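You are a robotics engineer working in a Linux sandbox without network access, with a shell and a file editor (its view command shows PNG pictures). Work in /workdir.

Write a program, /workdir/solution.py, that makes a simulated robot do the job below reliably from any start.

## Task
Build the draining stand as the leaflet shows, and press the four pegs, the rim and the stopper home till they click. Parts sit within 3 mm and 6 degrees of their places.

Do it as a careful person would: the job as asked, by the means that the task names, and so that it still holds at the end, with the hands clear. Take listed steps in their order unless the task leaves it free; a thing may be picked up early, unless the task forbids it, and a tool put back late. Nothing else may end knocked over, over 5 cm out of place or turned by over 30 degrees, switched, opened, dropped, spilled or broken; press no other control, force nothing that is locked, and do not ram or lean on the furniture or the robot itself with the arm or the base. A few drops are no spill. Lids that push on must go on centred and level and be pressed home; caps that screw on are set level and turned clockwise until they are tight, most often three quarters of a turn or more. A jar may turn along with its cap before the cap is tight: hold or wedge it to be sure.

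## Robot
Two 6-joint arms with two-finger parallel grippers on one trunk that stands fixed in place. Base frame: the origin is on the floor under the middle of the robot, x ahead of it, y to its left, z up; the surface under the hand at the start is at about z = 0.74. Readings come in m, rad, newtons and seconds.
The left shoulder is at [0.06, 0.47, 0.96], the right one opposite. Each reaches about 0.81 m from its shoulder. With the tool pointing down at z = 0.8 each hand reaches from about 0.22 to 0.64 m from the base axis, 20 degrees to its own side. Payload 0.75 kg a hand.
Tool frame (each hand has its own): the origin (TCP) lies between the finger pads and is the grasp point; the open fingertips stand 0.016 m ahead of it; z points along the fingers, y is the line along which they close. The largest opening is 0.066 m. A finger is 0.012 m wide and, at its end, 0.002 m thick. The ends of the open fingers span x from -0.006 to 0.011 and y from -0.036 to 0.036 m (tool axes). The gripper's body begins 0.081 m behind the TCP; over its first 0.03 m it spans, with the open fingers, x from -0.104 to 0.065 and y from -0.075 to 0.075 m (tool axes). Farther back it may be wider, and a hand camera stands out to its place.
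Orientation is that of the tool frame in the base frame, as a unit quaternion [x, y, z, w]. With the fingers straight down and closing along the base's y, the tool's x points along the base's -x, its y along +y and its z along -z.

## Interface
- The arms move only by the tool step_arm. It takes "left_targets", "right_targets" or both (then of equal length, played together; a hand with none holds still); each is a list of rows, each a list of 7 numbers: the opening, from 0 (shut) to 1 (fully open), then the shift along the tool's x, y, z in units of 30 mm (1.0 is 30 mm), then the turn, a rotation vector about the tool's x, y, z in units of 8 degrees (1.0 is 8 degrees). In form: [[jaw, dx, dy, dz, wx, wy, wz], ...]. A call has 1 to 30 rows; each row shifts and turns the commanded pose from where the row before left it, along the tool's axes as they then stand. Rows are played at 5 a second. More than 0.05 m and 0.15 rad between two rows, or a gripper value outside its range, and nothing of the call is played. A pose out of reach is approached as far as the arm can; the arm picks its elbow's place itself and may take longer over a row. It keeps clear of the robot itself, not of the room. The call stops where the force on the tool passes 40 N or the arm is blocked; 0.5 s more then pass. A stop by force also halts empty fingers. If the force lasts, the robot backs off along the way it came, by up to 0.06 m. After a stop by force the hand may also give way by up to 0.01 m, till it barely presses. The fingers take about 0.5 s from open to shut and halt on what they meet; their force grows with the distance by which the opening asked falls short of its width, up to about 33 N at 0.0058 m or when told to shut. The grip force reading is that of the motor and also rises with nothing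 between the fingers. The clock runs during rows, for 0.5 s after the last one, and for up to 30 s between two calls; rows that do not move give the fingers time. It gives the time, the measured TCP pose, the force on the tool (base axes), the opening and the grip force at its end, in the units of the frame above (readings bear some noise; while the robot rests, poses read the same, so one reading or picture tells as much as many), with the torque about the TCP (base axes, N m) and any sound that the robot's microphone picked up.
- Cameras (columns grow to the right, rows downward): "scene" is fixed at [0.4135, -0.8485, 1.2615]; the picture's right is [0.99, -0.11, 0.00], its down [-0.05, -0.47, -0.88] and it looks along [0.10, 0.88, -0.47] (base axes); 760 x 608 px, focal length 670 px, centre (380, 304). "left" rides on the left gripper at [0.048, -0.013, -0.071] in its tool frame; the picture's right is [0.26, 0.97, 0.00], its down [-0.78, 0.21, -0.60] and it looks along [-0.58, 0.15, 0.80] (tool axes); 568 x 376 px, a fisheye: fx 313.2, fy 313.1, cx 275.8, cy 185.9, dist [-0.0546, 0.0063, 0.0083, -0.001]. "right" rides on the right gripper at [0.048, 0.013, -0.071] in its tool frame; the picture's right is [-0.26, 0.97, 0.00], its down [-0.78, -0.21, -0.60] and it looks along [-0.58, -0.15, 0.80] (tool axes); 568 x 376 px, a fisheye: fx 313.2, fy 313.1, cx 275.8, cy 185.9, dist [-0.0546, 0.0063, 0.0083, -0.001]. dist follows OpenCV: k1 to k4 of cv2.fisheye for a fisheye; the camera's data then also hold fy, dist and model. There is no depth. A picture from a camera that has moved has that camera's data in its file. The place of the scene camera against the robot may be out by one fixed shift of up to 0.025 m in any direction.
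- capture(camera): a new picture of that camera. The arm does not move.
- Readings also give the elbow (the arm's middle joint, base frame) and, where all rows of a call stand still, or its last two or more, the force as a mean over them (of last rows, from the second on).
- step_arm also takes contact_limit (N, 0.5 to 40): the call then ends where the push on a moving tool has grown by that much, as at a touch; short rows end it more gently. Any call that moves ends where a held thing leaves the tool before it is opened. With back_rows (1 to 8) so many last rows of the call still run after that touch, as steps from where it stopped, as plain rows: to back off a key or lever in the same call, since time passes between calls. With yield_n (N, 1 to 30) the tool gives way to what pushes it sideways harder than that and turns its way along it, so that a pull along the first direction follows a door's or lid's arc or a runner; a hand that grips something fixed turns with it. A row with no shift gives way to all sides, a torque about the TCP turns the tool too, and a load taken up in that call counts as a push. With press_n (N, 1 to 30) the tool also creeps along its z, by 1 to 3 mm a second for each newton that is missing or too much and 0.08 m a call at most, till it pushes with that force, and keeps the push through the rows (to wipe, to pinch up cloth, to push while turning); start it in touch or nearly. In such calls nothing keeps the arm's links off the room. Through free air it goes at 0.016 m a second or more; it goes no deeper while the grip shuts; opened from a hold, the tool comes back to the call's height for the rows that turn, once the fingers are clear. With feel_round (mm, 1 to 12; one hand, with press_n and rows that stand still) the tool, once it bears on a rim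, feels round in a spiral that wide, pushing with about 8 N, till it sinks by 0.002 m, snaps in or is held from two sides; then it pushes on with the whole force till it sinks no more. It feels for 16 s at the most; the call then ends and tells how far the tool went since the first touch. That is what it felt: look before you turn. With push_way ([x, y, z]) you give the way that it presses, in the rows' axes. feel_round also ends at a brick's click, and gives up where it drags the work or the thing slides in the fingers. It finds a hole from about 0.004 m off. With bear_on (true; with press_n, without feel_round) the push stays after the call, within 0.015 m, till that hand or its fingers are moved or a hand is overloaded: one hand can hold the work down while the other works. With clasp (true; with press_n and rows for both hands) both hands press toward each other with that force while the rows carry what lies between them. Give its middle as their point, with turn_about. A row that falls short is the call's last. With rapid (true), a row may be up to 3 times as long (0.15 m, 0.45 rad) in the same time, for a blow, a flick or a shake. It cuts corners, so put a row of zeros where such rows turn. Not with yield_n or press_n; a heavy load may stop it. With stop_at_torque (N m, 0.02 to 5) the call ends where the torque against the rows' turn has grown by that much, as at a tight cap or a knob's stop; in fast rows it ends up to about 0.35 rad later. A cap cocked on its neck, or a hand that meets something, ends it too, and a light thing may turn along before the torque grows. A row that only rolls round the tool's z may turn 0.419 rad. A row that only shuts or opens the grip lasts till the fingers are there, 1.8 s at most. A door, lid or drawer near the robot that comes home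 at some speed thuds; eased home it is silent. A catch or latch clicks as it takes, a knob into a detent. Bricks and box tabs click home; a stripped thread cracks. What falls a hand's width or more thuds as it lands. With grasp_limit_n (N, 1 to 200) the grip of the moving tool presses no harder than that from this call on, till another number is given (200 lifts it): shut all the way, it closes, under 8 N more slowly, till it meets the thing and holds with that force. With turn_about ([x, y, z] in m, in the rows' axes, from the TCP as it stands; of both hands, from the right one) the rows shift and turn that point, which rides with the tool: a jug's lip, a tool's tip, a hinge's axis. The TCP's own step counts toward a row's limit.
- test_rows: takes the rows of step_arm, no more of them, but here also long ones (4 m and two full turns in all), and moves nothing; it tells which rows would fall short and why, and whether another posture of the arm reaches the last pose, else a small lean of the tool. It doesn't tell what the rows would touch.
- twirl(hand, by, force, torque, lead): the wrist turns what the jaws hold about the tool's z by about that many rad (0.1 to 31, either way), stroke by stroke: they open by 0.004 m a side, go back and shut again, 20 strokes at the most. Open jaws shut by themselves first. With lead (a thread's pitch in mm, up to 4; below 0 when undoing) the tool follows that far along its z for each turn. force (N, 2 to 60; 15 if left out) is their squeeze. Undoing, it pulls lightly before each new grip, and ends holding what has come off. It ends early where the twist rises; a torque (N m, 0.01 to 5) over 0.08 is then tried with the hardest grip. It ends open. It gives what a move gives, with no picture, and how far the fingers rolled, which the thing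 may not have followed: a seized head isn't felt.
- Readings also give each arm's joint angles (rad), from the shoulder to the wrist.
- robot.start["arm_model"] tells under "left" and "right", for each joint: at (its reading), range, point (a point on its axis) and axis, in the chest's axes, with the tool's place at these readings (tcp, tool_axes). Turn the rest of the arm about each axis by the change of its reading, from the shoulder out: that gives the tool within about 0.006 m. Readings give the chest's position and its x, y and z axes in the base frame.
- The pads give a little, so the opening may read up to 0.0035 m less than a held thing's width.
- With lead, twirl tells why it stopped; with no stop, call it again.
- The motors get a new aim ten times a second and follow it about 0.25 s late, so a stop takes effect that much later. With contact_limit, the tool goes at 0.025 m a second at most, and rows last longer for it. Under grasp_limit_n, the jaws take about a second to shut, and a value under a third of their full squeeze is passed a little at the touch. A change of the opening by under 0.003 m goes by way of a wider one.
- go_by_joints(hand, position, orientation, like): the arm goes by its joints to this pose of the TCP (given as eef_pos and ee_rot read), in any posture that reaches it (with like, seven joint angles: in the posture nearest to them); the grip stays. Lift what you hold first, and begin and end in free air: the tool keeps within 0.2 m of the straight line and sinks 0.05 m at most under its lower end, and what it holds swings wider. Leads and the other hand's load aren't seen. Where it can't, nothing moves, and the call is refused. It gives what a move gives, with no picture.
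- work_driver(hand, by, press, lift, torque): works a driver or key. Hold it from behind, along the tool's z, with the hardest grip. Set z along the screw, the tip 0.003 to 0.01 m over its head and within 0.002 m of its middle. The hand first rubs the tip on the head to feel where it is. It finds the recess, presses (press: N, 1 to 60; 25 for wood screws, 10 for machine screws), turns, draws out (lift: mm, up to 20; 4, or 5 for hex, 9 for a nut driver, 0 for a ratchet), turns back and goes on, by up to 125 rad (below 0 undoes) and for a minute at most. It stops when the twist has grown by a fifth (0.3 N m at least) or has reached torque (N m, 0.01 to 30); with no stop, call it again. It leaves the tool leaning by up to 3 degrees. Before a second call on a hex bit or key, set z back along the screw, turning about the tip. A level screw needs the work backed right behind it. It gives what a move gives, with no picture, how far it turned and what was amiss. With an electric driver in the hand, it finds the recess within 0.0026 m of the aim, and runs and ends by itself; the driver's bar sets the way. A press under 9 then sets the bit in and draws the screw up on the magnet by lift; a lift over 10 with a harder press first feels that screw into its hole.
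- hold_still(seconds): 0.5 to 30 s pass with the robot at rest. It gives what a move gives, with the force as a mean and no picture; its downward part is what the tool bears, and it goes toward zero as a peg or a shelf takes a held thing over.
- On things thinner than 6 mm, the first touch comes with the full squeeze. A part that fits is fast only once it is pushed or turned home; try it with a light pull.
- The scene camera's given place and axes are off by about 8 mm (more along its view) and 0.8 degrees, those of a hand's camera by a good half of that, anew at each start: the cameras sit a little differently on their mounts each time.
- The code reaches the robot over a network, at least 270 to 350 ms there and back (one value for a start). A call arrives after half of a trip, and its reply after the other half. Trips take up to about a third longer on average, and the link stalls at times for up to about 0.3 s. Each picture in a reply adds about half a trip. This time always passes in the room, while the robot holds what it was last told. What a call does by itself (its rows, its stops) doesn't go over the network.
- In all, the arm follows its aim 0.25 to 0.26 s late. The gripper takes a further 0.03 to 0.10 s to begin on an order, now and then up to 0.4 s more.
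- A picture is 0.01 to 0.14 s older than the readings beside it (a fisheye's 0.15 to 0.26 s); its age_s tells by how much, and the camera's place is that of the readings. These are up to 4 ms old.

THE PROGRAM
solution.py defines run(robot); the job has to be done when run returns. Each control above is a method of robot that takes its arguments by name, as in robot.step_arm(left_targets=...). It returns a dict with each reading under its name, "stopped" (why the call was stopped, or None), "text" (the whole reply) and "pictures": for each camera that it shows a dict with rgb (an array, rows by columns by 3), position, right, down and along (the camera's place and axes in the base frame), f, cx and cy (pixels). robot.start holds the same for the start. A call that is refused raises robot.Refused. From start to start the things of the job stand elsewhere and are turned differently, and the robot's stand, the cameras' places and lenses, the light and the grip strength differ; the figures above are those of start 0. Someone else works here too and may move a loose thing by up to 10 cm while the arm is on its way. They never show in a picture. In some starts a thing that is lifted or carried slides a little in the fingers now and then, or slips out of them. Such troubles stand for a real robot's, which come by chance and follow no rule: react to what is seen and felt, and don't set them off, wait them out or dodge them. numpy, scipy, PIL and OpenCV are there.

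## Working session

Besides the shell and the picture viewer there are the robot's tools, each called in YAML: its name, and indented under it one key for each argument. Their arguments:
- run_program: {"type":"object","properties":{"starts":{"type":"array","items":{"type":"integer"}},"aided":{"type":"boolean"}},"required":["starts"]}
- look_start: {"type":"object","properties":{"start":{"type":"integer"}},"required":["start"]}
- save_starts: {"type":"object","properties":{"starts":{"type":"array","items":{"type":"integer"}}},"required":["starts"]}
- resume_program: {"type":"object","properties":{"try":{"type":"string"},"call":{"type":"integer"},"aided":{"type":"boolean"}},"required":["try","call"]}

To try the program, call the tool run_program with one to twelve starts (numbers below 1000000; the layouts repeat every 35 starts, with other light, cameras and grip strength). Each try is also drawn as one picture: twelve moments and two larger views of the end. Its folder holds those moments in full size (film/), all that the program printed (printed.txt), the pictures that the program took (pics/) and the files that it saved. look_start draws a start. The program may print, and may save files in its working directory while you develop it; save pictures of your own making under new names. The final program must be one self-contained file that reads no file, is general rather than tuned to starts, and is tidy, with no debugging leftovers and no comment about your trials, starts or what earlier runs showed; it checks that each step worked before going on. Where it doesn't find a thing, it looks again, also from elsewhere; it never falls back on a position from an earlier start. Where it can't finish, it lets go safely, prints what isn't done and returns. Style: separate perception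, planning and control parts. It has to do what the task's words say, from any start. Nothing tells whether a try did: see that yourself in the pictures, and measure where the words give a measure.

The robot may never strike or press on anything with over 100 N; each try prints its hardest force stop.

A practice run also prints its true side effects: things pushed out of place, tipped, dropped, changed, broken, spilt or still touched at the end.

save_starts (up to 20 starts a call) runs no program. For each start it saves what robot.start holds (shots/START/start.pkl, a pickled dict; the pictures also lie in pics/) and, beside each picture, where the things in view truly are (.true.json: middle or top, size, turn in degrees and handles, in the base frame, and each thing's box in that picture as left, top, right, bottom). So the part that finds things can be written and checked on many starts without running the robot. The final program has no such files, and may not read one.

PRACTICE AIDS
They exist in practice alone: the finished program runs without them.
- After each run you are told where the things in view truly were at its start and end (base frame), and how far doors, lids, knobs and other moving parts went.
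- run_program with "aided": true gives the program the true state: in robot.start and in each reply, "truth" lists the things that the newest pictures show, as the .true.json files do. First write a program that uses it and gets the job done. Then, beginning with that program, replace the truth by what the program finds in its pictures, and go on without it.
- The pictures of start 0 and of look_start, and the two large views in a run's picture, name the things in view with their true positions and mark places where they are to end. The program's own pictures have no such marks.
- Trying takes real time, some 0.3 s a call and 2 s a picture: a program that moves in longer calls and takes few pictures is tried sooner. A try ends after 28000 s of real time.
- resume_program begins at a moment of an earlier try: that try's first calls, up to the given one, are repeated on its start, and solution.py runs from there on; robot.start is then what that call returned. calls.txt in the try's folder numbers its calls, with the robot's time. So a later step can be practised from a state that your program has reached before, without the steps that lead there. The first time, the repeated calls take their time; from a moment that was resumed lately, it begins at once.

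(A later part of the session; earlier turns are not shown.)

run_program:
  starts: [105,107,110,111,112,114,115,118,119,120,125,134]

```text
start 105: the program ran to its end; ended at 1093 s after 458 calls; force stops 0; side effects: none; picture: runs/020_start105/film.png
truly, at the start (base frame, m): draining base middle [0.525, 0.065, 0.763], turned -90.0 degrees; plate rail middle [0.365, 0.33, 0.761], turned -90.0 degrees; plate rail middle [0.42, 0.33, 0.761], turned -90.0 degrees; peg bar middle [0.329, 0.007, 0.762], turned -90.0 degrees; plate hoop middle [0.55, 0.435, 0.802], turned -90.0 degrees; plate hoop middle [0.55, 0.399, 0.802], turned -90.0 degrees; plate hoop middle [0.55, 0.363, 0.802], turned -90.0 degrees; plate hoop middle [0.55, 0.327, 0.802], turned -90.0 degrees; plate hoop middle [0.55, 0.291, 0.802], turned -90.0 degrees; plate hoop middle [0.55, 0.255, 0.802], turned -90.0 degrees; drain grid middle [0.381, -0.257, 0.756], turned -68.0 degrees; cutlery sleeve middle [0.498, -0.407, 0.768], turned 174.0 degrees; glass peg middle [0.585, -0.147, 0.806], turned -90.0 degrees; glass peg middle [0.585, -0.192, 0.806], turned -90.0 degrees; glass peg middle [0.585, -0.237, 0.806], turned -90.0 degrees; glass peg middle [0.585, -0.282, 0.806], turned -90.0 degrees
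truly, at the end (base frame, m): draining base middle [0.476, 0.046, 0.763], turned -88.0 degrees; plate rail middle [0.478, 0.081, 0.769], turned -88.0 degrees; plate rail middle [0.548, 0.083, 0.769], turned -88.0 degrees; peg bar middle [0.414, 0.078, 0.77], turned -89.0 degrees; plate hoop middle [0.511, 0.152, 0.806], turned -89.0 degrees; plate hoop middle [0.512, 0.124, 0.806], turned 92.0 degrees; plate hoop middle [0.512, 0.096, 0.806], turned 91.0 degrees; plate hoop middle [0.513, 0.068, 0.806], turned -89.0 degrees; plate hoop middle [0.513, 0.04, 0.806], turned -88.0 degrees; plate hoop middle [0.514, 0.011, 0.806], turned -88.0 degrees; cutlery sleeve middle [0.524, -0.057, 0.802], turned -69.0 degrees; glass peg middle [0.412, 0.144, 0.814], turned -107.0 degrees; glass peg middle [0.413, 0.101, 0.814], turned -90.0 degrees; glass peg middle [0.414, 0.056, 0.814], turned -90.0 degrees; glass peg middle [0.415, 0.012, 0.814], turned -105.0 degrees; sleeve rim middle [0.524, -0.057, 0.846], turned 171.0 degrees
Setback: the peg does not enter its seat.
The stand is built.

start 107: the program ran to its end; ended at 1198 s after 532 calls; force stops 0; side effects: none; picture: runs/020_start107/film.png
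truly, at the start (base frame, m): draining base middle [0.525, 0.015, 0.763], turned -90.0 degrees; plate rail middle [0.322, 0.24, 0.761], turned 82.0 degrees; plate rail middle [0.437, 0.42, 0.76], turned 96.0 degrees; peg bar middle [0.37, 0.015, 0.762], turned -90.0 degrees; plate hoop middle [0.55, 0.385, 0.802], turned -90.0 degrees; plate hoop middle [0.55, 0.349, 0.802], turned -90.0 degrees; plate hoop middle [0.55, 0.313, 0.802], turned -90.0 degrees; plate hoop middle [0.55, 0.277, 0.802], turned -90.0 degrees; plate hoop middle [0.55, 0.241, 0.802], turned -90.0 degrees; plate hoop middle [0.55, 0.205, 0.802], turned -90.0 degrees; drain grid middle [0.52, -0.226, 0.756], turned 6.0 degrees; cutlery sleeve middle [0.523, -0.423, 0.782], turned 57.0 degrees; glass peg middle [0.585, -0.197, 0.806], turned -90.0 degrees; glass peg middle [0.585, -0.242, 0.806], turned -90.0 degrees; glass peg middle [0.585, -0.287, 0.806], turned -90.0 degrees; glass peg middle [0.585, -0.332, 0.806], turned -90.0 degrees
truly, at the end (base frame, m): draining base middle [0.481, 0.021, 0.763], turned -89.0 degrees; plate rail middle [0.552, 0.056, 0.769], turned 91.0 degrees; plate rail middle [0.482, 0.055, 0.769], turned -89.0 degrees; peg bar middle [0.419, 0.055, 0.77], turned -89.0 degrees; plate hoop middle [0.516, 0.126, 0.806], turned 90.0 degrees; plate hoop middle [0.517, 0.098, 0.806], turned 91.0 degrees; plate hoop middle [0.517, 0.07, 0.806], turned -89.0 degrees; plate hoop middle [0.517, 0.042, 0.806], turned -89.0 degrees; plate hoop middle [0.518, 0.014, 0.806], turned -89.0 degrees; plate hoop middle [0.518, -0.014, 0.806], turned -89.0 degrees; cutlery sleeve middle [0.528, -0.082, 0.802], turned -9.0 degrees; glass peg middle [0.418, 0.121, 0.814],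 turned -87.0 degrees; glass peg middle [0.418, 0.077, 0.814], turned -107.0 degrees; glass peg middle [0.419, 0.032, 0.814], turned -106.0 degrees; glass peg middle [0.42, -0.011, 0.814], turned -77.0 degrees; sleeve rim middle [0.528, -0.082, 0.846], turned 142.0 degrees
Setback: the hoop does not enter its seat.
Setback: the hoop does not enter its seat.
Setback: the hoop does not enter its seat.
Setback: the hoop does not enter its seat.
Setback: the hoop does not enter its seat.
Setback: the hoop does not enter its seat.
The stand is built.

start 110: the program ran to its end; ended at 951 s after 409 calls; force stops 0; side effects: none; picture: runs/020_start110/film.png
truly, at the start (base frame, m): draining base middle [0.529, 0.02, 0.763], turned -89.0 degrees; plate rail middle [0.357, 0.247, 0.761], turned -106.0 degrees; plate rail middle [0.42, 0.283, 0.761], turned -89.0 degrees; peg bar middle [0.374, 0.017, 0.762], turned -89.0 degrees; plate hoop middle [0.548, 0.39, 0.802], turned -89.0 degrees; plate hoop middle [0.548, 0.354, 0.802], turned -89.0 degrees; plate hoop middle [0.549, 0.318, 0.802], turned -89.0 degrees; plate hoop middle [0.55, 0.282, 0.802], turned -89.0 degrees; plate hoop middle [0.55, 0.246, 0.802], turned -89.0 degrees; plate hoop middle [0.551, 0.21, 0.802], turned -89.0 degrees; drain grid middle [0.412, -0.366, 0.756], turned -1.0 degrees; cutlery sleeve middle [0.512, -0.288, 0.794], turned 6.0 degrees; glass peg middle [0.593, -0.192, 0.806], turned -89.0 degrees; glass peg middle [0.594, -0.237, 0.806], turned -89.0 degrees; glass peg middle [0.594, -0.282, 0.806], turned -89.0 degrees; glass peg middle [0.595, -0.327, 0.806], turned -89.0 degrees
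truly, at the end (base frame, m): draining base middle [0.432, -0.035, 0.763], turned -89.0 degrees; plate rail middle [0.503, 0.001, 0.769], turned -89.0 degrees; plate rail middle [0.433, -0.001, 0.769], turned -89.0 degrees; peg bar middle [0.37, -0.002, 0.77], turned 91.0 degrees; plate hoop middle [0.47, -0.07, 0.806], turned -89.0 degrees; plate hoop middle [0.467, 0.041, 0.806], turned -89.0 degrees; plate hoop middle [0.468, 0.014, 0.806], turned -89.0 degrees; plate hoop middle [0.469, -0.014, 0.806], turned -89.0 degrees; plate hoop middle [0.469, -0.042, 0.806], turned -89.0 degrees; plate hoop middle [0.466, 0.07, 0.806], turned -89.0 degrees; cutlery sleeve middle [0.479, -0.138, 0.802], turned 36.0 degrees; glass peg middle [0.368, 0.064, 0.814], turned -74.0 degrees; glass peg middle [0.369, 0.02, 0.814], turned -57.0 degrees; glass peg middle [0.37, -0.024, 0.814], turned -43.0 degrees; glass peg middle [0.37, -0.068, 0.814], turned -29.0 degrees; sleeve rim middle [0.479, -0.138, 0.846], turned 11.0 degrees
The stand is built.

start 111: the program ran to its end; ended at 980 s after 406 calls; force stops 0; side effects: none; picture: runs/020_start111/film.png
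truly, at the start (base frame, m): draining base middle [0.471, 0.112, 0.763], turned -90.0 degrees; plate rail middle [0.482, 0.574, 0.749], turned -8.0 degrees; plate rail middle [0.365, 0.376, 0.761], turned -90.0 degrees; peg bar middle [0.304, 0.17, 0.762], turned -83.0 degrees; plate hoop middle [0.494, 0.482, 0.802], turned -90.0 degrees; plate hoop middle [0.494, 0.446, 0.802], turned -90.0 degrees; plate hoop middle [0.494, 0.41, 0.802], turned -90.0 degrees; plate hoop middle [0.495, 0.374, 0.802], turned -90.0 degrees; plate hoop middle [0.495, 0.338, 0.802], turned -90.0 degrees; plate hoop middle [0.495, 0.302, 0.802], turned -90.0 degrees; drain grid middle [0.416, -0.352, 0.744], turned -38.0 degrees; cutlery sleeve middle [0.633, -0.156, 0.782], turned 163.0 degrees; glass peg middle [0.532, -0.1, 0.806], turned -90.0 degrees; glass peg middle [0.532, -0.145, 0.806], turned -90.0 degrees; glass peg middle [0.533, -0.19, 0.806], turned -90.0 degrees; glass peg middle [0.533, -0.235, 0.806], turned -90.0 degrees
truly, at the end (base frame, m): draining base middle [0.471, 0.112, 0.763], turned -90.0 degrees; plate rail middle [0.472, 0.146, 0.769], turned -90.0 degrees; plate rail middle [0.542, 0.146, 0.769], turned 90.0 degrees; peg bar middle [0.409, 0.146, 0.77], turned -90.0 degrees; plate hoop middle [0.506, 0.216, 0.806], turned -90.0 degrees; plate hoop middle [0.507, 0.189, 0.806], turned -90.0 degrees; plate hoop middle [0.507, 0.16, 0.806], turned -90.0 degrees; plate hoop middle [0.508, 0.132, 0.806], turned -90.0 degrees; plate hoop middle [0.507, 0.105, 0.806], turned 90.0 degrees; plate hoop middle [0.508, 0.076, 0.806], turned 90.0 degrees; cutlery sleeve middle [0.517, 0.008, 0.802], turned 166.0 degrees; glass peg middle [0.409, 0.212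, 0.814], turned -13.0 degrees; glass peg middle [0.409, 0.168, 0.814], turned -104.0 degrees; glass peg middle [0.409, 0.123, 0.814], turned -134.0 degrees; glass peg middle [0.409, 0.079, 0.814], turned -134.0 degrees; sleeve rim middle [0.517, 0.008, 0.846], turned -133.0 degrees
The stand is built.

start 112: the program ran to its end; ended at 1067 s after 451 calls; force stops 0; side effects: none; picture: runs/020_start112/film.png
truly, at the start (base frame, m): draining base middle [0.575, 0.015, 0.763], turned -90.0 degrees; plate rail middle [0.362, 0.193, 0.758], turned -95.0 degrees; plate rail middle [0.461, 0.303, 0.761], turned 83.0 degrees; peg bar middle [0.388, -0.043, 0.762], turned -83.0 degrees; plate hoop middle [0.6, 0.385, 0.802], turned -90.0 degrees; plate hoop middle [0.6, 0.349, 0.802], turned -90.0 degrees; plate hoop middle [0.6, 0.313, 0.802], turned -90.0 degrees; plate hoop middle [0.6, 0.277, 0.802], turned -90.0 degrees; plate hoop middle [0.6, 0.241, 0.802], turned -90.0 degrees; plate hoop middle [0.6, 0.205, 0.802], turned -90.0 degrees; drain grid middle [0.434, -0.228, 0.756], turned -41.0 degrees; cutlery sleeve middle [0.594, -0.419, 0.788], turned 105.0 degrees; glass peg middle [0.635, -0.197, 0.806], turned -90.0 degrees; glass peg middle [0.635, -0.242, 0.806], turned -90.0 degrees; glass peg middle [0.635, -0.287, 0.806], turned -90.0 degrees; glass peg middle [0.635, -0.332, 0.806], turned -90.0 degrees
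truly, at the end (base frame, m): draining base middle [0.482, 0.02, 0.763], turned -88.0 degrees; plate rail middle [0.553, 0.056, 0.769], turned -88.0 degrees; plate rail middle [0.483, 0.054, 0.769], turned 92.0 degrees; peg bar middle [0.42, 0.053, 0.77], turned -88.0 degrees; plate hoop middle [0.515, 0.125, 0.806], turned -88.0 degrees; plate hoop middle [0.517, 0.097, 0.806], turned -88.0 degrees; plate hoop middle [0.517, 0.069, 0.806], turned -88.0 degrees; plate hoop middle [0.518, 0.041, 0.806], turned -88.0 degrees; plate hoop middle [0.519, 0.013, 0.806], turned -88.0 degrees; plate hoop middle [0.52, -0.015, 0.806], turned -88.0 degrees; cutlery sleeve middle [0.53, -0.082, 0.802], turned -149.0 degrees; glass peg middle [0.418, 0.118, 0.814], turned -73.0 degrees; glass peg middle [0.419, 0.074, 0.814], turned -87.0 degrees; glass peg middle [0.42, 0.031, 0.814], turned -62.0 degrees; glass peg middle [0.421, -0.012, 0.814], turned -57.0 degrees; sleeve rim middle [0.53, -0.082, 0.846], turned 76.0 degrees
Setback: the stopper lies otherwise than it seemed.
The stand is built.

start 114: the program ran to its end; ended at 925 s after 407 calls; force stops 0; side effects: none; picture: runs/020_start114/film.png
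truly, at the start (base frame, m): draining base middle [0.525, 0.015, 0.763], turned -90.0 degrees; plate rail middle [0.365, 0.28, 0.761], turned -90.0 degrees; plate rail middle [0.56, 0.446, 0.749], turned -178.0 degrees; peg bar middle [0.366, 0.047, 0.762], turned -81.0 degrees; plate hoop middle [0.55, 0.385, 0.802], turned -90.0 degrees; plate hoop middle [0.55, 0.349, 0.802], turned -90.0 degrees; plate hoop middle [0.55, 0.313, 0.802], turned -90.0 degrees; plate hoop middle [0.55, 0.277, 0.802], turned -90.0 degrees; plate hoop middle [0.55, 0.241, 0.802], turned -90.0 degrees; plate hoop middle [0.55, 0.205, 0.802], turned -90.0 degrees; drain grid middle [0.505, -0.447, 0.744], turned -163.0 degrees; cutlery sleeve middle [0.335, -0.129, 0.794], turned -120.0 degrees; glass peg middle [0.585, -0.197, 0.806], turned -90.0 degrees; glass peg middle [0.585, -0.242, 0.806], turned -90.0 degrees; glass peg middle [0.585, -0.287, 0.806], turned -90.0 degrees; glass peg middle [0.585, -0.332, 0.806], turned -90.0 degrees
truly, at the end (base frame, m): draining base middle [0.482, 0.02, 0.763], turned -89.0 degrees; plate rail middle [0.553, 0.056, 0.769], turned -89.0 degrees; plate rail middle [0.483, 0.054, 0.769], turned -89.0 degrees; peg bar middle [0.419, 0.053, 0.77], turned -89.0 degrees; plate hoop middle [0.516, 0.125, 0.806], turned 91.0 degrees; plate hoop middle [0.517, 0.096, 0.806], turned -89.0 degrees; plate hoop middle [0.517, 0.069, 0.806], turned -89.0 degrees; plate hoop middle [0.518, 0.041, 0.806], turned -89.0 degrees; plate hoop middle [0.519, 0.013, 0.806], turned -89.0 degrees; plate hoop middle [0.52, -0.015, 0.806], turned -89.0 degrees; cutlery sleeve middle [0.529, -0.083, 0.802], turned -68.0 degrees; glass peg middle [0.418, 0.119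, 0.814], turned -106.0 degrees; glass peg middle [0.419, 0.074, 0.814], turned -105.0 degrees; glass peg middle [0.42, 0.03, 0.814], turned -104.0 degrees; glass peg middle [0.421, -0.013, 0.814], turned -104.0 degrees; sleeve rim middle [0.529, -0.083, 0.846], turned 65.0 degrees
The stand is built.

start 115: the program ran to its end; ended at 930 s after 389 calls; force stops 0; side effects: none; picture: runs/020_start115/film.png
truly, at the start (base frame, m): draining base middle [0.478, 0.111, 0.763], turned -89.0 degrees; plate rail middle [0.314, 0.373, 0.761], turned -89.0 degrees; plate rail middle [0.373, 0.505, 0.761], turned -105.0 degrees; peg bar middle [0.323, 0.108, 0.762], turned -89.0 degrees; plate hoop middle [0.497, 0.481, 0.802], turned -89.0 degrees; plate hoop middle [0.498, 0.445, 0.802], turned -89.0 degrees; plate hoop middle [0.498, 0.409, 0.802], turned -89.0 degrees; plate hoop middle [0.499, 0.373, 0.802], turned -89.0 degrees; plate hoop middle [0.499, 0.337, 0.802], turned -89.0 degrees; plate hoop middle [0.5, 0.301, 0.802], turned -89.0 degrees; drain grid middle [0.437, -0.153, 0.756], turned -76.0 degrees; cutlery sleeve middle [0.445, -0.351, 0.768], turned 9.0 degrees; glass peg middle [0.541, -0.101, 0.806], turned -89.0 degrees; glass peg middle [0.542, -0.146, 0.806], turned -89.0 degrees; glass peg middle [0.543, -0.191, 0.806], turned -89.0 degrees; glass peg middle [0.544, -0.236, 0.806], turned -89.0 degrees
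truly, at the end (base frame, m): draining base middle [0.478, 0.111, 0.763], turned -89.0 degrees; plate rail middle [0.549, 0.146, 0.769], turned 91.0 degrees; plate rail middle [0.479, 0.145, 0.769], turned -89.0 degrees; peg bar middle [0.415, 0.144, 0.77], turned -89.0 degrees; plate hoop middle [0.513, 0.216, 0.806], turned -89.0 degrees; plate hoop middle [0.513, 0.188, 0.806], turned -89.0 degrees; plate hoop middle [0.513, 0.16, 0.806], turned -89.0 degrees; plate hoop middle [0.514, 0.132, 0.806], turned -89.0 degrees; plate hoop middle [0.514, 0.104, 0.806], turned -89.0 degrees; plate hoop middle [0.515, 0.076, 0.806], turned 91.0 degrees; cutlery sleeve middle [0.525, 0.007, 0.802], turned 156.0 degrees; glass peg middle [0.414, 0.21, 0.814], turned -31.0 degrees; glass peg middle [0.415, 0.166, 0.814], turned -31.0 degrees; glass peg middle [0.416, 0.122, 0.814], turned -134.0 degrees; glass peg middle [0.416, 0.078, 0.814], turned -119.0 degrees; sleeve rim middle [0.525, 0.007, 0.846], turned -48.0 degrees
The stand is built.

start 118: the program ran to its end; ended at 960 s after 405 calls; force stops 0; side effects: none; picture: runs/020_start118/film.png
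truly, at the start (base frame, m): draining base middle [0.522, 0.033, 0.763], turned -90.0 degrees; plate rail middle [0.479, 0.477, 0.749], turned -15.0 degrees; plate rail middle [0.339, 0.397, 0.761], turned 91.0 degrees; peg bar middle [0.355, 0.097, 0.762], turned -89.0 degrees; plate hoop middle [0.544, 0.403, 0.802], turned -90.0 degrees; plate hoop middle [0.544, 0.367, 0.802], turned -90.0 degrees; plate hoop middle [0.544, 0.331, 0.802], turned -90.0 degrees; plate hoop middle [0.545, 0.295, 0.802], turned -90.0 degrees; plate hoop middle [0.545, 0.259, 0.802], turned -90.0 degrees; plate hoop middle [0.545, 0.223, 0.802], turned -90.0 degrees; drain grid middle [0.709, -0.307, 0.744], turned 36.0 degrees; cutlery sleeve middle [0.486, -0.342, 0.794], turned -111.0 degrees; glass peg middle [0.583, -0.179, 0.806], turned -90.0 degrees; glass peg middle [0.584, -0.224, 0.806], turned -90.0 degrees; glass peg middle [0.584, -0.269, 0.806], turned -90.0 degrees; glass peg middle [0.584, -0.314, 0.806], turned -90.0 degrees
truly, at the end (base frame, m): draining base middle [0.427, 0.037, 0.763], turned -89.0 degrees; plate rail middle [0.428, 0.07, 0.769], turned -89.0 degrees; plate rail middle [0.499, 0.072, 0.769], turned -89.0 degrees; peg bar middle [0.365, 0.07, 0.77], turned -89.0 degrees; plate hoop middle [0.462, 0.141, 0.806], turned -89.0 degrees; plate hoop middle [0.463, 0.113, 0.806], turned -89.0 degrees; plate hoop middle [0.463, 0.085, 0.806], turned -89.0 degrees; plate hoop middle [0.464, 0.057, 0.806], turned 91.0 degrees; plate hoop middle [0.464, 0.029, 0.806], turned -89.0 degrees; plate hoop middle [0.465, 0.001, 0.806], turned -89.0 degrees; drain grid middle [0.474, -0.067, 0.764], turned 97.0 degrees; cutlery sleeve middle [0.474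, -0.067, 0.802], turned 36.0 degrees; glass peg middle [0.363, 0.135, 0.814], turned -91.0 degrees; glass peg middle [0.364, 0.091, 0.814], turned 7.0 degrees; glass peg middle [0.365, 0.047, 0.814], turned -90.0 degrees; glass peg middle [0.366, 0.003, 0.814], turned -90.0 degrees
The stand is built.

start 119: the program ran to its end; ended at 1005 s after 421 calls; force stops 0; side effects: none; picture: runs/020_start119/film.png
truly, at the start (base frame, m): draining base middle [0.521, 0.035, 0.763], turned -91.0 degrees; plate rail middle [0.339, 0.373, 0.761], turned 70.0 degrees; plate rail middle [0.441, 0.325, 0.761], turned -102.0 degrees; peg bar middle [0.382, 0.007, 0.762], turned -96.0 degrees; plate hoop middle [0.551, 0.405, 0.802], turned -91.0 degrees; plate hoop middle [0.55, 0.369, 0.802], turned -91.0 degrees; plate hoop middle [0.55, 0.333, 0.802], turned -91.0 degrees; plate hoop middle [0.549, 0.297, 0.802], turned -91.0 degrees; plate hoop middle [0.549, 0.261, 0.802], turned -91.0 degrees; plate hoop middle [0.548, 0.225, 0.802], turned -91.0 degrees; drain grid middle [0.412, -0.303, 0.756], turned 5.0 degrees; cutlery sleeve middle [0.431, -0.228, 0.794], turned 13.0 degrees; glass peg middle [0.578, -0.178, 0.806], turned -91.0 degrees; glass peg middle [0.578, -0.223, 0.806], turned -91.0 degrees; glass peg middle [0.577, -0.268, 0.806], turned -91.0 degrees; glass peg middle [0.576, -0.313, 0.806], turned -91.0 degrees
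truly, at the end (base frame, m): draining base middle [0.43, 0.041, 0.763], turned -90.0 degrees; plate rail middle [0.431, 0.075, 0.769], turned 91.0 degrees; plate rail middle [0.501, 0.076, 0.769], turned -89.0 degrees; peg bar middle [0.368, 0.074, 0.77], turned -89.0 degrees; plate hoop middle [0.465, 0.146, 0.806], turned -89.0 degrees; plate hoop middle [0.465, 0.117, 0.806], turned -89.0 degrees; plate hoop middle [0.466, 0.089, 0.806], turned -89.0 degrees; plate hoop middle [0.467, 0.061, 0.806], turned -89.0 degrees; plate hoop middle [0.466, 0.034, 0.806], turned -89.0 degrees; plate hoop middle [0.467, 0.006, 0.806], turned -89.0 degrees; cutlery sleeve middle [0.475, -0.062, 0.802], turned 130.0 degrees; glass peg middle [0.367, 0.14, 0.814], turned -106.0 degrees; glass peg middle [0.367, 0.096, 0.814], turned -105.0 degrees; glass peg middle [0.368, 0.052, 0.814], turned -104.0 degrees; glass peg middle [0.368, 0.008, 0.814], turned -91.0 degrees; sleeve rim middle [0.475, -0.062, 0.846], turned 8.0 degrees
The stand is built.

start 120: the program ran to its end; ended at 908 s after 398 calls; force stops 0; side effects: dr hoop1 on the floor; picture: runs/020_start120/film.png
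truly, at the start (base frame, m): draining base middle [0.575, 0.115, 0.763], turned -90.0 degrees; plate rail middle [0.415, 0.38, 0.761], turned -90.0 degrees; plate rail middle [0.47, 0.38, 0.761], turned -90.0 degrees; peg bar middle [0.42, 0.115, 0.762], turned -90.0 degrees; plate hoop middle [0.6, 0.485, 0.802], turned -90.0 degrees; plate hoop middle [0.6, 0.449, 0.802], turned -90.0 degrees; plate hoop middle [0.6, 0.413, 0.802], turned -90.0 degrees; plate hoop middle [0.6, 0.377, 0.802], turned -90.0 degrees; plate hoop middle [0.6, 0.341, 0.802], turned -90.0 degrees; plate hoop middle [0.6, 0.305, 0.802], turned -90.0 degrees; drain grid middle [0.395, -0.105, 0.756], turned 59.0 degrees; cutlery sleeve middle [0.54, -0.161, 0.794], turned -11.0 degrees; glass peg middle [0.635, -0.097, 0.806], turned -90.0 degrees; glass peg middle [0.635, -0.142, 0.806], turned -90.0 degrees; glass peg middle [0.635, -0.187, 0.806], turned -90.0 degrees; glass peg middle [0.635, -0.232, 0.806], turned -90.0 degrees
truly, at the end (base frame, m): draining base middle [0.479, 0.12, 0.763], turned -89.0 degrees; plate rail middle [0.48, 0.154, 0.769], turned -89.0 degrees; plate rail middle [0.55, 0.156, 0.769], turned -89.0 degrees; peg bar middle [0.514, 0.566, 0.75], turned 0.0 degrees; plate hoop middle [0.434, 0.451, 0.004], turned 102.0 degrees; plate hoop middle [0.514, 0.197, 0.806], turned -89.0 degrees; plate hoop middle [0.515, 0.169, 0.806], turned -89.0 degrees; plate hoop middle [0.515, 0.141, 0.806], turned -89.0 degrees; plate hoop middle [0.516, 0.113, 0.806], turned -89.0 degrees; plate hoop middle [0.517, 0.085, 0.806], turned -89.0 degrees; drain grid middle [0.395, -0.105, 0.756], turned 59.0 degrees; cutlery sleeve middle [0.54, -0.161, 0.794], turned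 -11.0 degrees; glass peg middle [0.635, -0.098, 0.806], turned -90.0 degrees; glass peg middle [0.635, -0.143, 0.806], turned -90.0 degrees; glass peg middle [0.635, -0.188, 0.806], turned -90.0 degrees; glass peg middle [0.635, -0.233, 0.806], turned -90.0 degrees
Setback: the peg bar slipped out of the fingers.
Setback: the hoop slipped out of the fingers.
Setback: the hoop cannot be found.
Setback: the hoop cannot be found.
Not done: hoop, grid, sleeve, rim, stopper, peg bar, peg, peg, peg, peg

start 125: the program ran to its end; ended at 1017 s after 432 calls; force stops 0; side effects: none; picture: runs/020_start125/film.png
truly, at the start (base frame, m): draining base middle [0.525, 0.065, 0.763], turned -90.0 degrees; plate rail middle [0.364, 0.206, 0.761], turned -89.0 degrees; plate rail middle [0.481, 0.495, 0.749], turned -7.0 degrees; peg bar middle [0.35, -0.033, 0.762], turned -100.0 degrees; plate hoop middle [0.55, 0.435, 0.802], turned -90.0 degrees; plate hoop middle [0.55, 0.399, 0.802], turned -90.0 degrees; plate hoop middle [0.55, 0.363, 0.802], turned -90.0 degrees; plate hoop middle [0.55, 0.327, 0.802], turned -90.0 degrees; plate hoop middle [0.55, 0.291, 0.802], turned -90.0 degrees; plate hoop middle [0.55, 0.255, 0.802], turned -90.0 degrees; drain grid middle [0.318, -0.187, 0.756], turned -118.0 degrees; cutlery sleeve middle [0.446, -0.14, 0.794], turned 178.0 degrees; glass peg middle [0.585, -0.148, 0.806], turned -90.0 degrees; glass peg middle [0.585, -0.193, 0.806], turned -90.0 degrees; glass peg middle [0.585, -0.238, 0.806], turned -90.0 degrees; glass peg middle [0.585, -0.283, 0.806], turned -90.0 degrees
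truly, at the end (base frame, m): draining base middle [0.428, 0.066, 0.763], turned -90.0 degrees; plate rail middle [0.5, 0.1, 0.769], turned 90.0 degrees; plate rail middle [0.43, 0.1, 0.769], turned -90.0 degrees; peg bar middle [0.367, 0.1, 0.77], turned -90.0 degrees; plate hoop middle [0.465, 0.17, 0.806], turned -90.0 degrees; plate hoop middle [0.465, 0.142, 0.806], turned -90.0 degrees; plate hoop middle [0.465, 0.114, 0.806], turned -90.0 degrees; plate hoop middle [0.465, 0.087, 0.806], turned -90.0 degrees; plate hoop middle [0.465, 0.058, 0.806], turned -90.0 degrees; plate hoop middle [0.465, 0.03, 0.806], turned -90.0 degrees; cutlery sleeve middle [0.473, -0.038, 0.802], turned 125.0 degrees; glass peg middle [0.367, 0.166, 0.814], turned -32.0 degrees; glass peg middle [0.367, 0.122, 0.814], turned -107.0 degrees; glass peg middle [0.367, 0.078, 0.814], turned -107.0 degrees; glass peg middle [0.367, 0.034, 0.814], turned -90.0 degrees; sleeve rim middle [0.473, -0.038, 0.846], turned -85.0 degrees
Setback: the sleeve lies otherwise than it seemed.
The stand is built.

start 134: the program ran to its end; ended at 1465 s after 603 calls; force stops 0; side effects: none; picture: runs/020_start134/film.png
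truly, at the start (base frame, m): draining base middle [0.541, -0.003, 0.763], turned 96.0 degrees; plate rail middle [0.368, 0.337, 0.761], turned -85.0 degrees; plate rail middle [0.603, 0.456, 0.749], turned -12.0 degrees; peg bar middle [0.37, 0.015, 0.762], turned -90.0 degrees; plate hoop middle [0.55, 0.385, 0.802], turned -90.0 degrees; plate hoop middle [0.55, 0.349, 0.802], turned -90.0 degrees; plate hoop middle [0.55, 0.313, 0.802], turned -90.0 degrees; plate hoop middle [0.55, 0.277, 0.802], turned -90.0 degrees; plate hoop middle [0.55, 0.241, 0.802], turned -90.0 degrees; plate hoop middle [0.55, 0.205, 0.802], turned -90.0 degrees; drain grid middle [0.51, -0.399, 0.751], turned 8.0 degrees; cutlery sleeve middle [0.49, -0.32, 0.794], turned -90.0 degrees; glass peg middle [0.585, -0.197, 0.806], turned -90.0 degrees; glass peg middle [0.585, -0.242, 0.806], turned -90.0 degrees; glass peg middle [0.585, -0.287, 0.806], turned -90.0 degrees; glass peg middle [0.585, -0.332, 0.806], turned -90.0 degrees
truly, at the end (base frame, m): draining base middle [0.445, -0.132, 0.763], turned 96.0 degrees; plate rail middle [0.446, -0.166, 0.769], turned -84.0 degrees; plate rail middle [0.376, -0.173, 0.769], turned -84.0 degrees; peg bar middle [0.51, -0.159, 0.77], turned -84.0 degrees; plate hoop middle [0.418, -0.239, 0.806], turned -84.0 degrees; plate hoop middle [0.407, -0.127, 0.806], turned -84.0 degrees; plate hoop middle [0.41, -0.155, 0.806], turned -84.0 degrees; plate hoop middle [0.412, -0.183, 0.806], turned -84.0 degrees; plate hoop middle [0.416, -0.211, 0.806], turned -84.0 degrees; plate hoop middle [0.404, -0.1, 0.806], turned -84.0 degrees; cutlery sleeve middle [0.389, -0.034, 0.802], turned -30.0 degrees; glass peg middle [0.503, -0.094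, 0.814], turned -68.0 degrees; glass peg middle [0.508, -0.137, 0.814], turned -71.0 degrees; glass peg middle [0.512, -0.181, 0.815], turned -70.0 degrees; glass peg middle [0.517, -0.225, 0.815], turned -68.0 degrees; sleeve rim middle [0.389, -0.034, 0.846], turned -148.0 degrees
Setback: the rail does not enter its seat.
Setback: the hoop cannot be put in as it is held.
Setback: the rim is not where it was.
Setback: the stopper lies otherwise than it seemed.
Setback: the stopper lies otherwise than it seemed.
Setback: no hand can take the peg bar to its seat.
The stand is built.
```

```bash
cd /workdir; grep -n -v "aligned\|pecked\|press " runs/020_start120/say.txt | cut -c1-220 | tail -90
```

```text
35:84    held 0.86 gap 21.4
36:85    watch 0.00 -> 0.65
37:88    over ['base', 'rail']: miss 1.67 h 29.5 tilt 1.6 l0.88 r0.94 F [ 0.8 -0.4  0.3] gap 21.4
38:89    settle [-1.69  0.62 -1.99 -1.75  0.61 -1.81]
39:90    settle [ 1.01 -1.52  2.51  1.09 -1.52  1.6 ]
40:91    settle [-0.17  0.58 -2.13 -0.78  0.56 -1.21]
44:97    left True False rel [-33.39  72.07   7.94]: miss 0.77 h 1.3 tilt 0.1 l0.87 r0.95 
45:97 == checkpoint rail real 505 cpu 50
46:97  grip rail left cost 0.1 (0, 0, np.float64(10.0)) lean 0 gap 39
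47:101    settle [-0.17  0.47 -0.8 ]
48:102    gripped 21.6 of 22.0
49:104    held 0.82 gap 21.6
50:105    watch 0.01 -> 0.72
51:108    over ['base', 'rail']: miss 2.09 h 30.8 tilt 0.7 l0.86 r0.78 F [-6.5  4.6 -0.4] gap 21.6
52:109    settle [-0.16 -0.43  0.12  0.29 -0.43  0.08]
56:115    left True False rel [-34.23   1.92   7.13]: miss 0.33 h 0.5 tilt 0.3 l0.89 r0.96 
57:115 == checkpoint hoop real 579 cpu 53
58:115  grip hoop left cost 0.3 (0, 0, 86) lean 20 gap 25
59:119    settle [-0.05 -0.28  0.39]
60:120    gripped 6.9 of 8
61:122    held 1.00 gap 6.9
62:124    watch 0.00 -> 0.67
63:127    over ['base', 'hoop']: miss 0.70 h 36.2 tilt 0.6 l0.98 r0.99 F [-1.4  1.8 -3.5] gap 6.9
64:128    settle [-0.97  0.64 -1.58 -0.98  0.8  -1.63]
65:129    settle [-0.98  0.43 -0.48 -0.99  0.71 -0.54]
66:130    settle [-0.44  0.44 -0.06 -0.44  0.27 -0.1 ]
70:136    left True False rel [34.65 36.65  7.35]: miss 1.15 h -0.1 tilt 0.2 l0.69 r0.97 
71:136 == checkpoint hoop real 654 cpu 56
72:136  grip hoop left cost 0.2 (0, 0, 86) lean 20 gap 25
73:140    settle [-0.45 -0.56  1.36]
74:141    gripped 7.0 of 8
75:143    held 1.00 gap 7.0
76:144    watch 0.46 -> 0.71
77:147    over ['base', 'hoop']: miss 0.64 h 34.3 tilt 0.2 l1.00 r1.00 F [ 8.9 -7.3  0.2] gap 7.0
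78:148    settle [ 0.68  0.72  0.05  0.67  0.95 -0.06]
79:149    settle [-1.13  0.12 -0.96 -1.13  0.08 -1.2 ]
80:150    settle [ 1.52 -1.39  1.92  1.52 -1.36  2.25]
83:153    settle [-0.92  0.15 -0.36 -0.93  0.21 -0.74]
84:154    settle [ 1.73 -3.2   2.98  1.74 -3.36  3.44]
85:155    settle [0.41 1.6  1.1  0.41 1.57 0.99]
89:161    left True False rel [ 6.92 36.99  6.56]: miss 0.83 h -0.8 tilt 0.3 l0.71 r1.00 
90:161 == checkpoint hoop real 741 cpu 59
91:161  grip hoop left cost 0.1 (0, 0, 86) lean 10 gap 25
92:165    settle [0.1  0.06 0.56]
93:166    gripped 6.8 of 8
94:168    held 0.98 gap 6.8
95:169    watch 0.44 -> 0.77
96:172    over ['base', 'hoop']: miss 1.19 h 32.4 tilt 0.3 l0.93 r0.96 F [ 4.3 -3.7  0.7] gap 6.8
97:173    settle [-0.73  1.3  -1.01 -0.74  1.62 -1.22]
98:174    settle [ 3.03 -1.72  3.14  3.03 -1.75  3.79]
99:175    settle [-0.21  0.81 -0.25 -0.21  0.56 -0.3 ]
103:181    left True False rel [-20.45  35.47   7.46]: miss 0.99 h 0.0 tilt 0.2 l0.78 r0.83 
104:181 == checkpoint hoop real 806 cpu 62
105:181  grip hoop left cost 0.0 (0, 0, 86) lean 10 gap 25
106:185    settle [-0.53  0.3   1.37]
107:186    gripped 7.2 of 8
108:188    held 1.00 gap 7.2
109:191    over ['base', 'hoop']: miss 2.44 h 31.8 tilt 0.7 l1.00 r0.98 F [-4.6  3.8 -2. ] gap 7.2
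110:192    settle [ 0.23 -0.41 -0.43  0.23 -0.26 -0.6 ]
113:195    settle [ 0.3   0.25  0.7   0.3  -0.16  0.67]
117:201    left True False rel [-48.51  35.86   7.69]: miss 0.74 h 0.3 tilt 0.2 l0.90 r0.97 
118:201 == checkpoint hoop real 870 cpu 64
119:201  grip hoop left cost 0.0 (0, 0, 86) lean 0 gap 25
120:205    settle [-0.79  0.55 -0.03]
121:206    gripped 7.0 of 8
122:208    held 1.00 gap 7.0
123:209    watch 0.40 -> 0.69
124:212    over ['base', 'hoop']: miss 0.41 h 33.0 tilt 0.5 l1.00 r0.98 F [-0.7  0.5 -1.3] gap 7.0
125:213    settle [-0.19 -1.03 -0.44 -0.19 -1.09 -0.43]
126:214    settle [-0.21  0.46 -2.27 -0.21  0.42 -2.25]
127:215    settle [ 1.19 -0.63  0.28  1.19 -0.84  0.58]
131:221    left True False rel [-76.69  36.21   7.49]: miss 0.53 h 0.1 tilt 0.3 l0.87 r0.91 
132:221 == checkpoint hoop real 931 cpu 66
133:221  grip hoop left cost 0.0 (0, 0, 86) lean 0 gap 25
134:225    settle [1.17 0.4  0.34]
135:226    gripped 6.9 of 8
136:228    held 0.94 gap 6.9
137:229 SETBACK the hoop slipped out of the fingers
138:230    heard thud, thud
139:237    found hoop 0.03 [500.26 370.   846.81] T0
140:243    found hoop 0.01 [500.27 370.   846.78] T0
141:278    found hoop 0.0 [500.27 370.   846.76] T0
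142:312    found hoop 0.0 [500.25 370.   846.77] T0
143:312 SETBACK the hoop cannot be found
144:318    found hoop 0.0 [500.22 370.   846.76] T0
145:327    found hoop 0.0 [500.16 370.01 846.74] T0
146:362    found hoop 0.0 [500.16 370.   846.74] T0
147:396    found hoop 0.0 [500.15 370.   846.73] T0
148:396 SETBACK the hoop cannot be found
149:398 == checkpoint  real 1321 cpu 96
```

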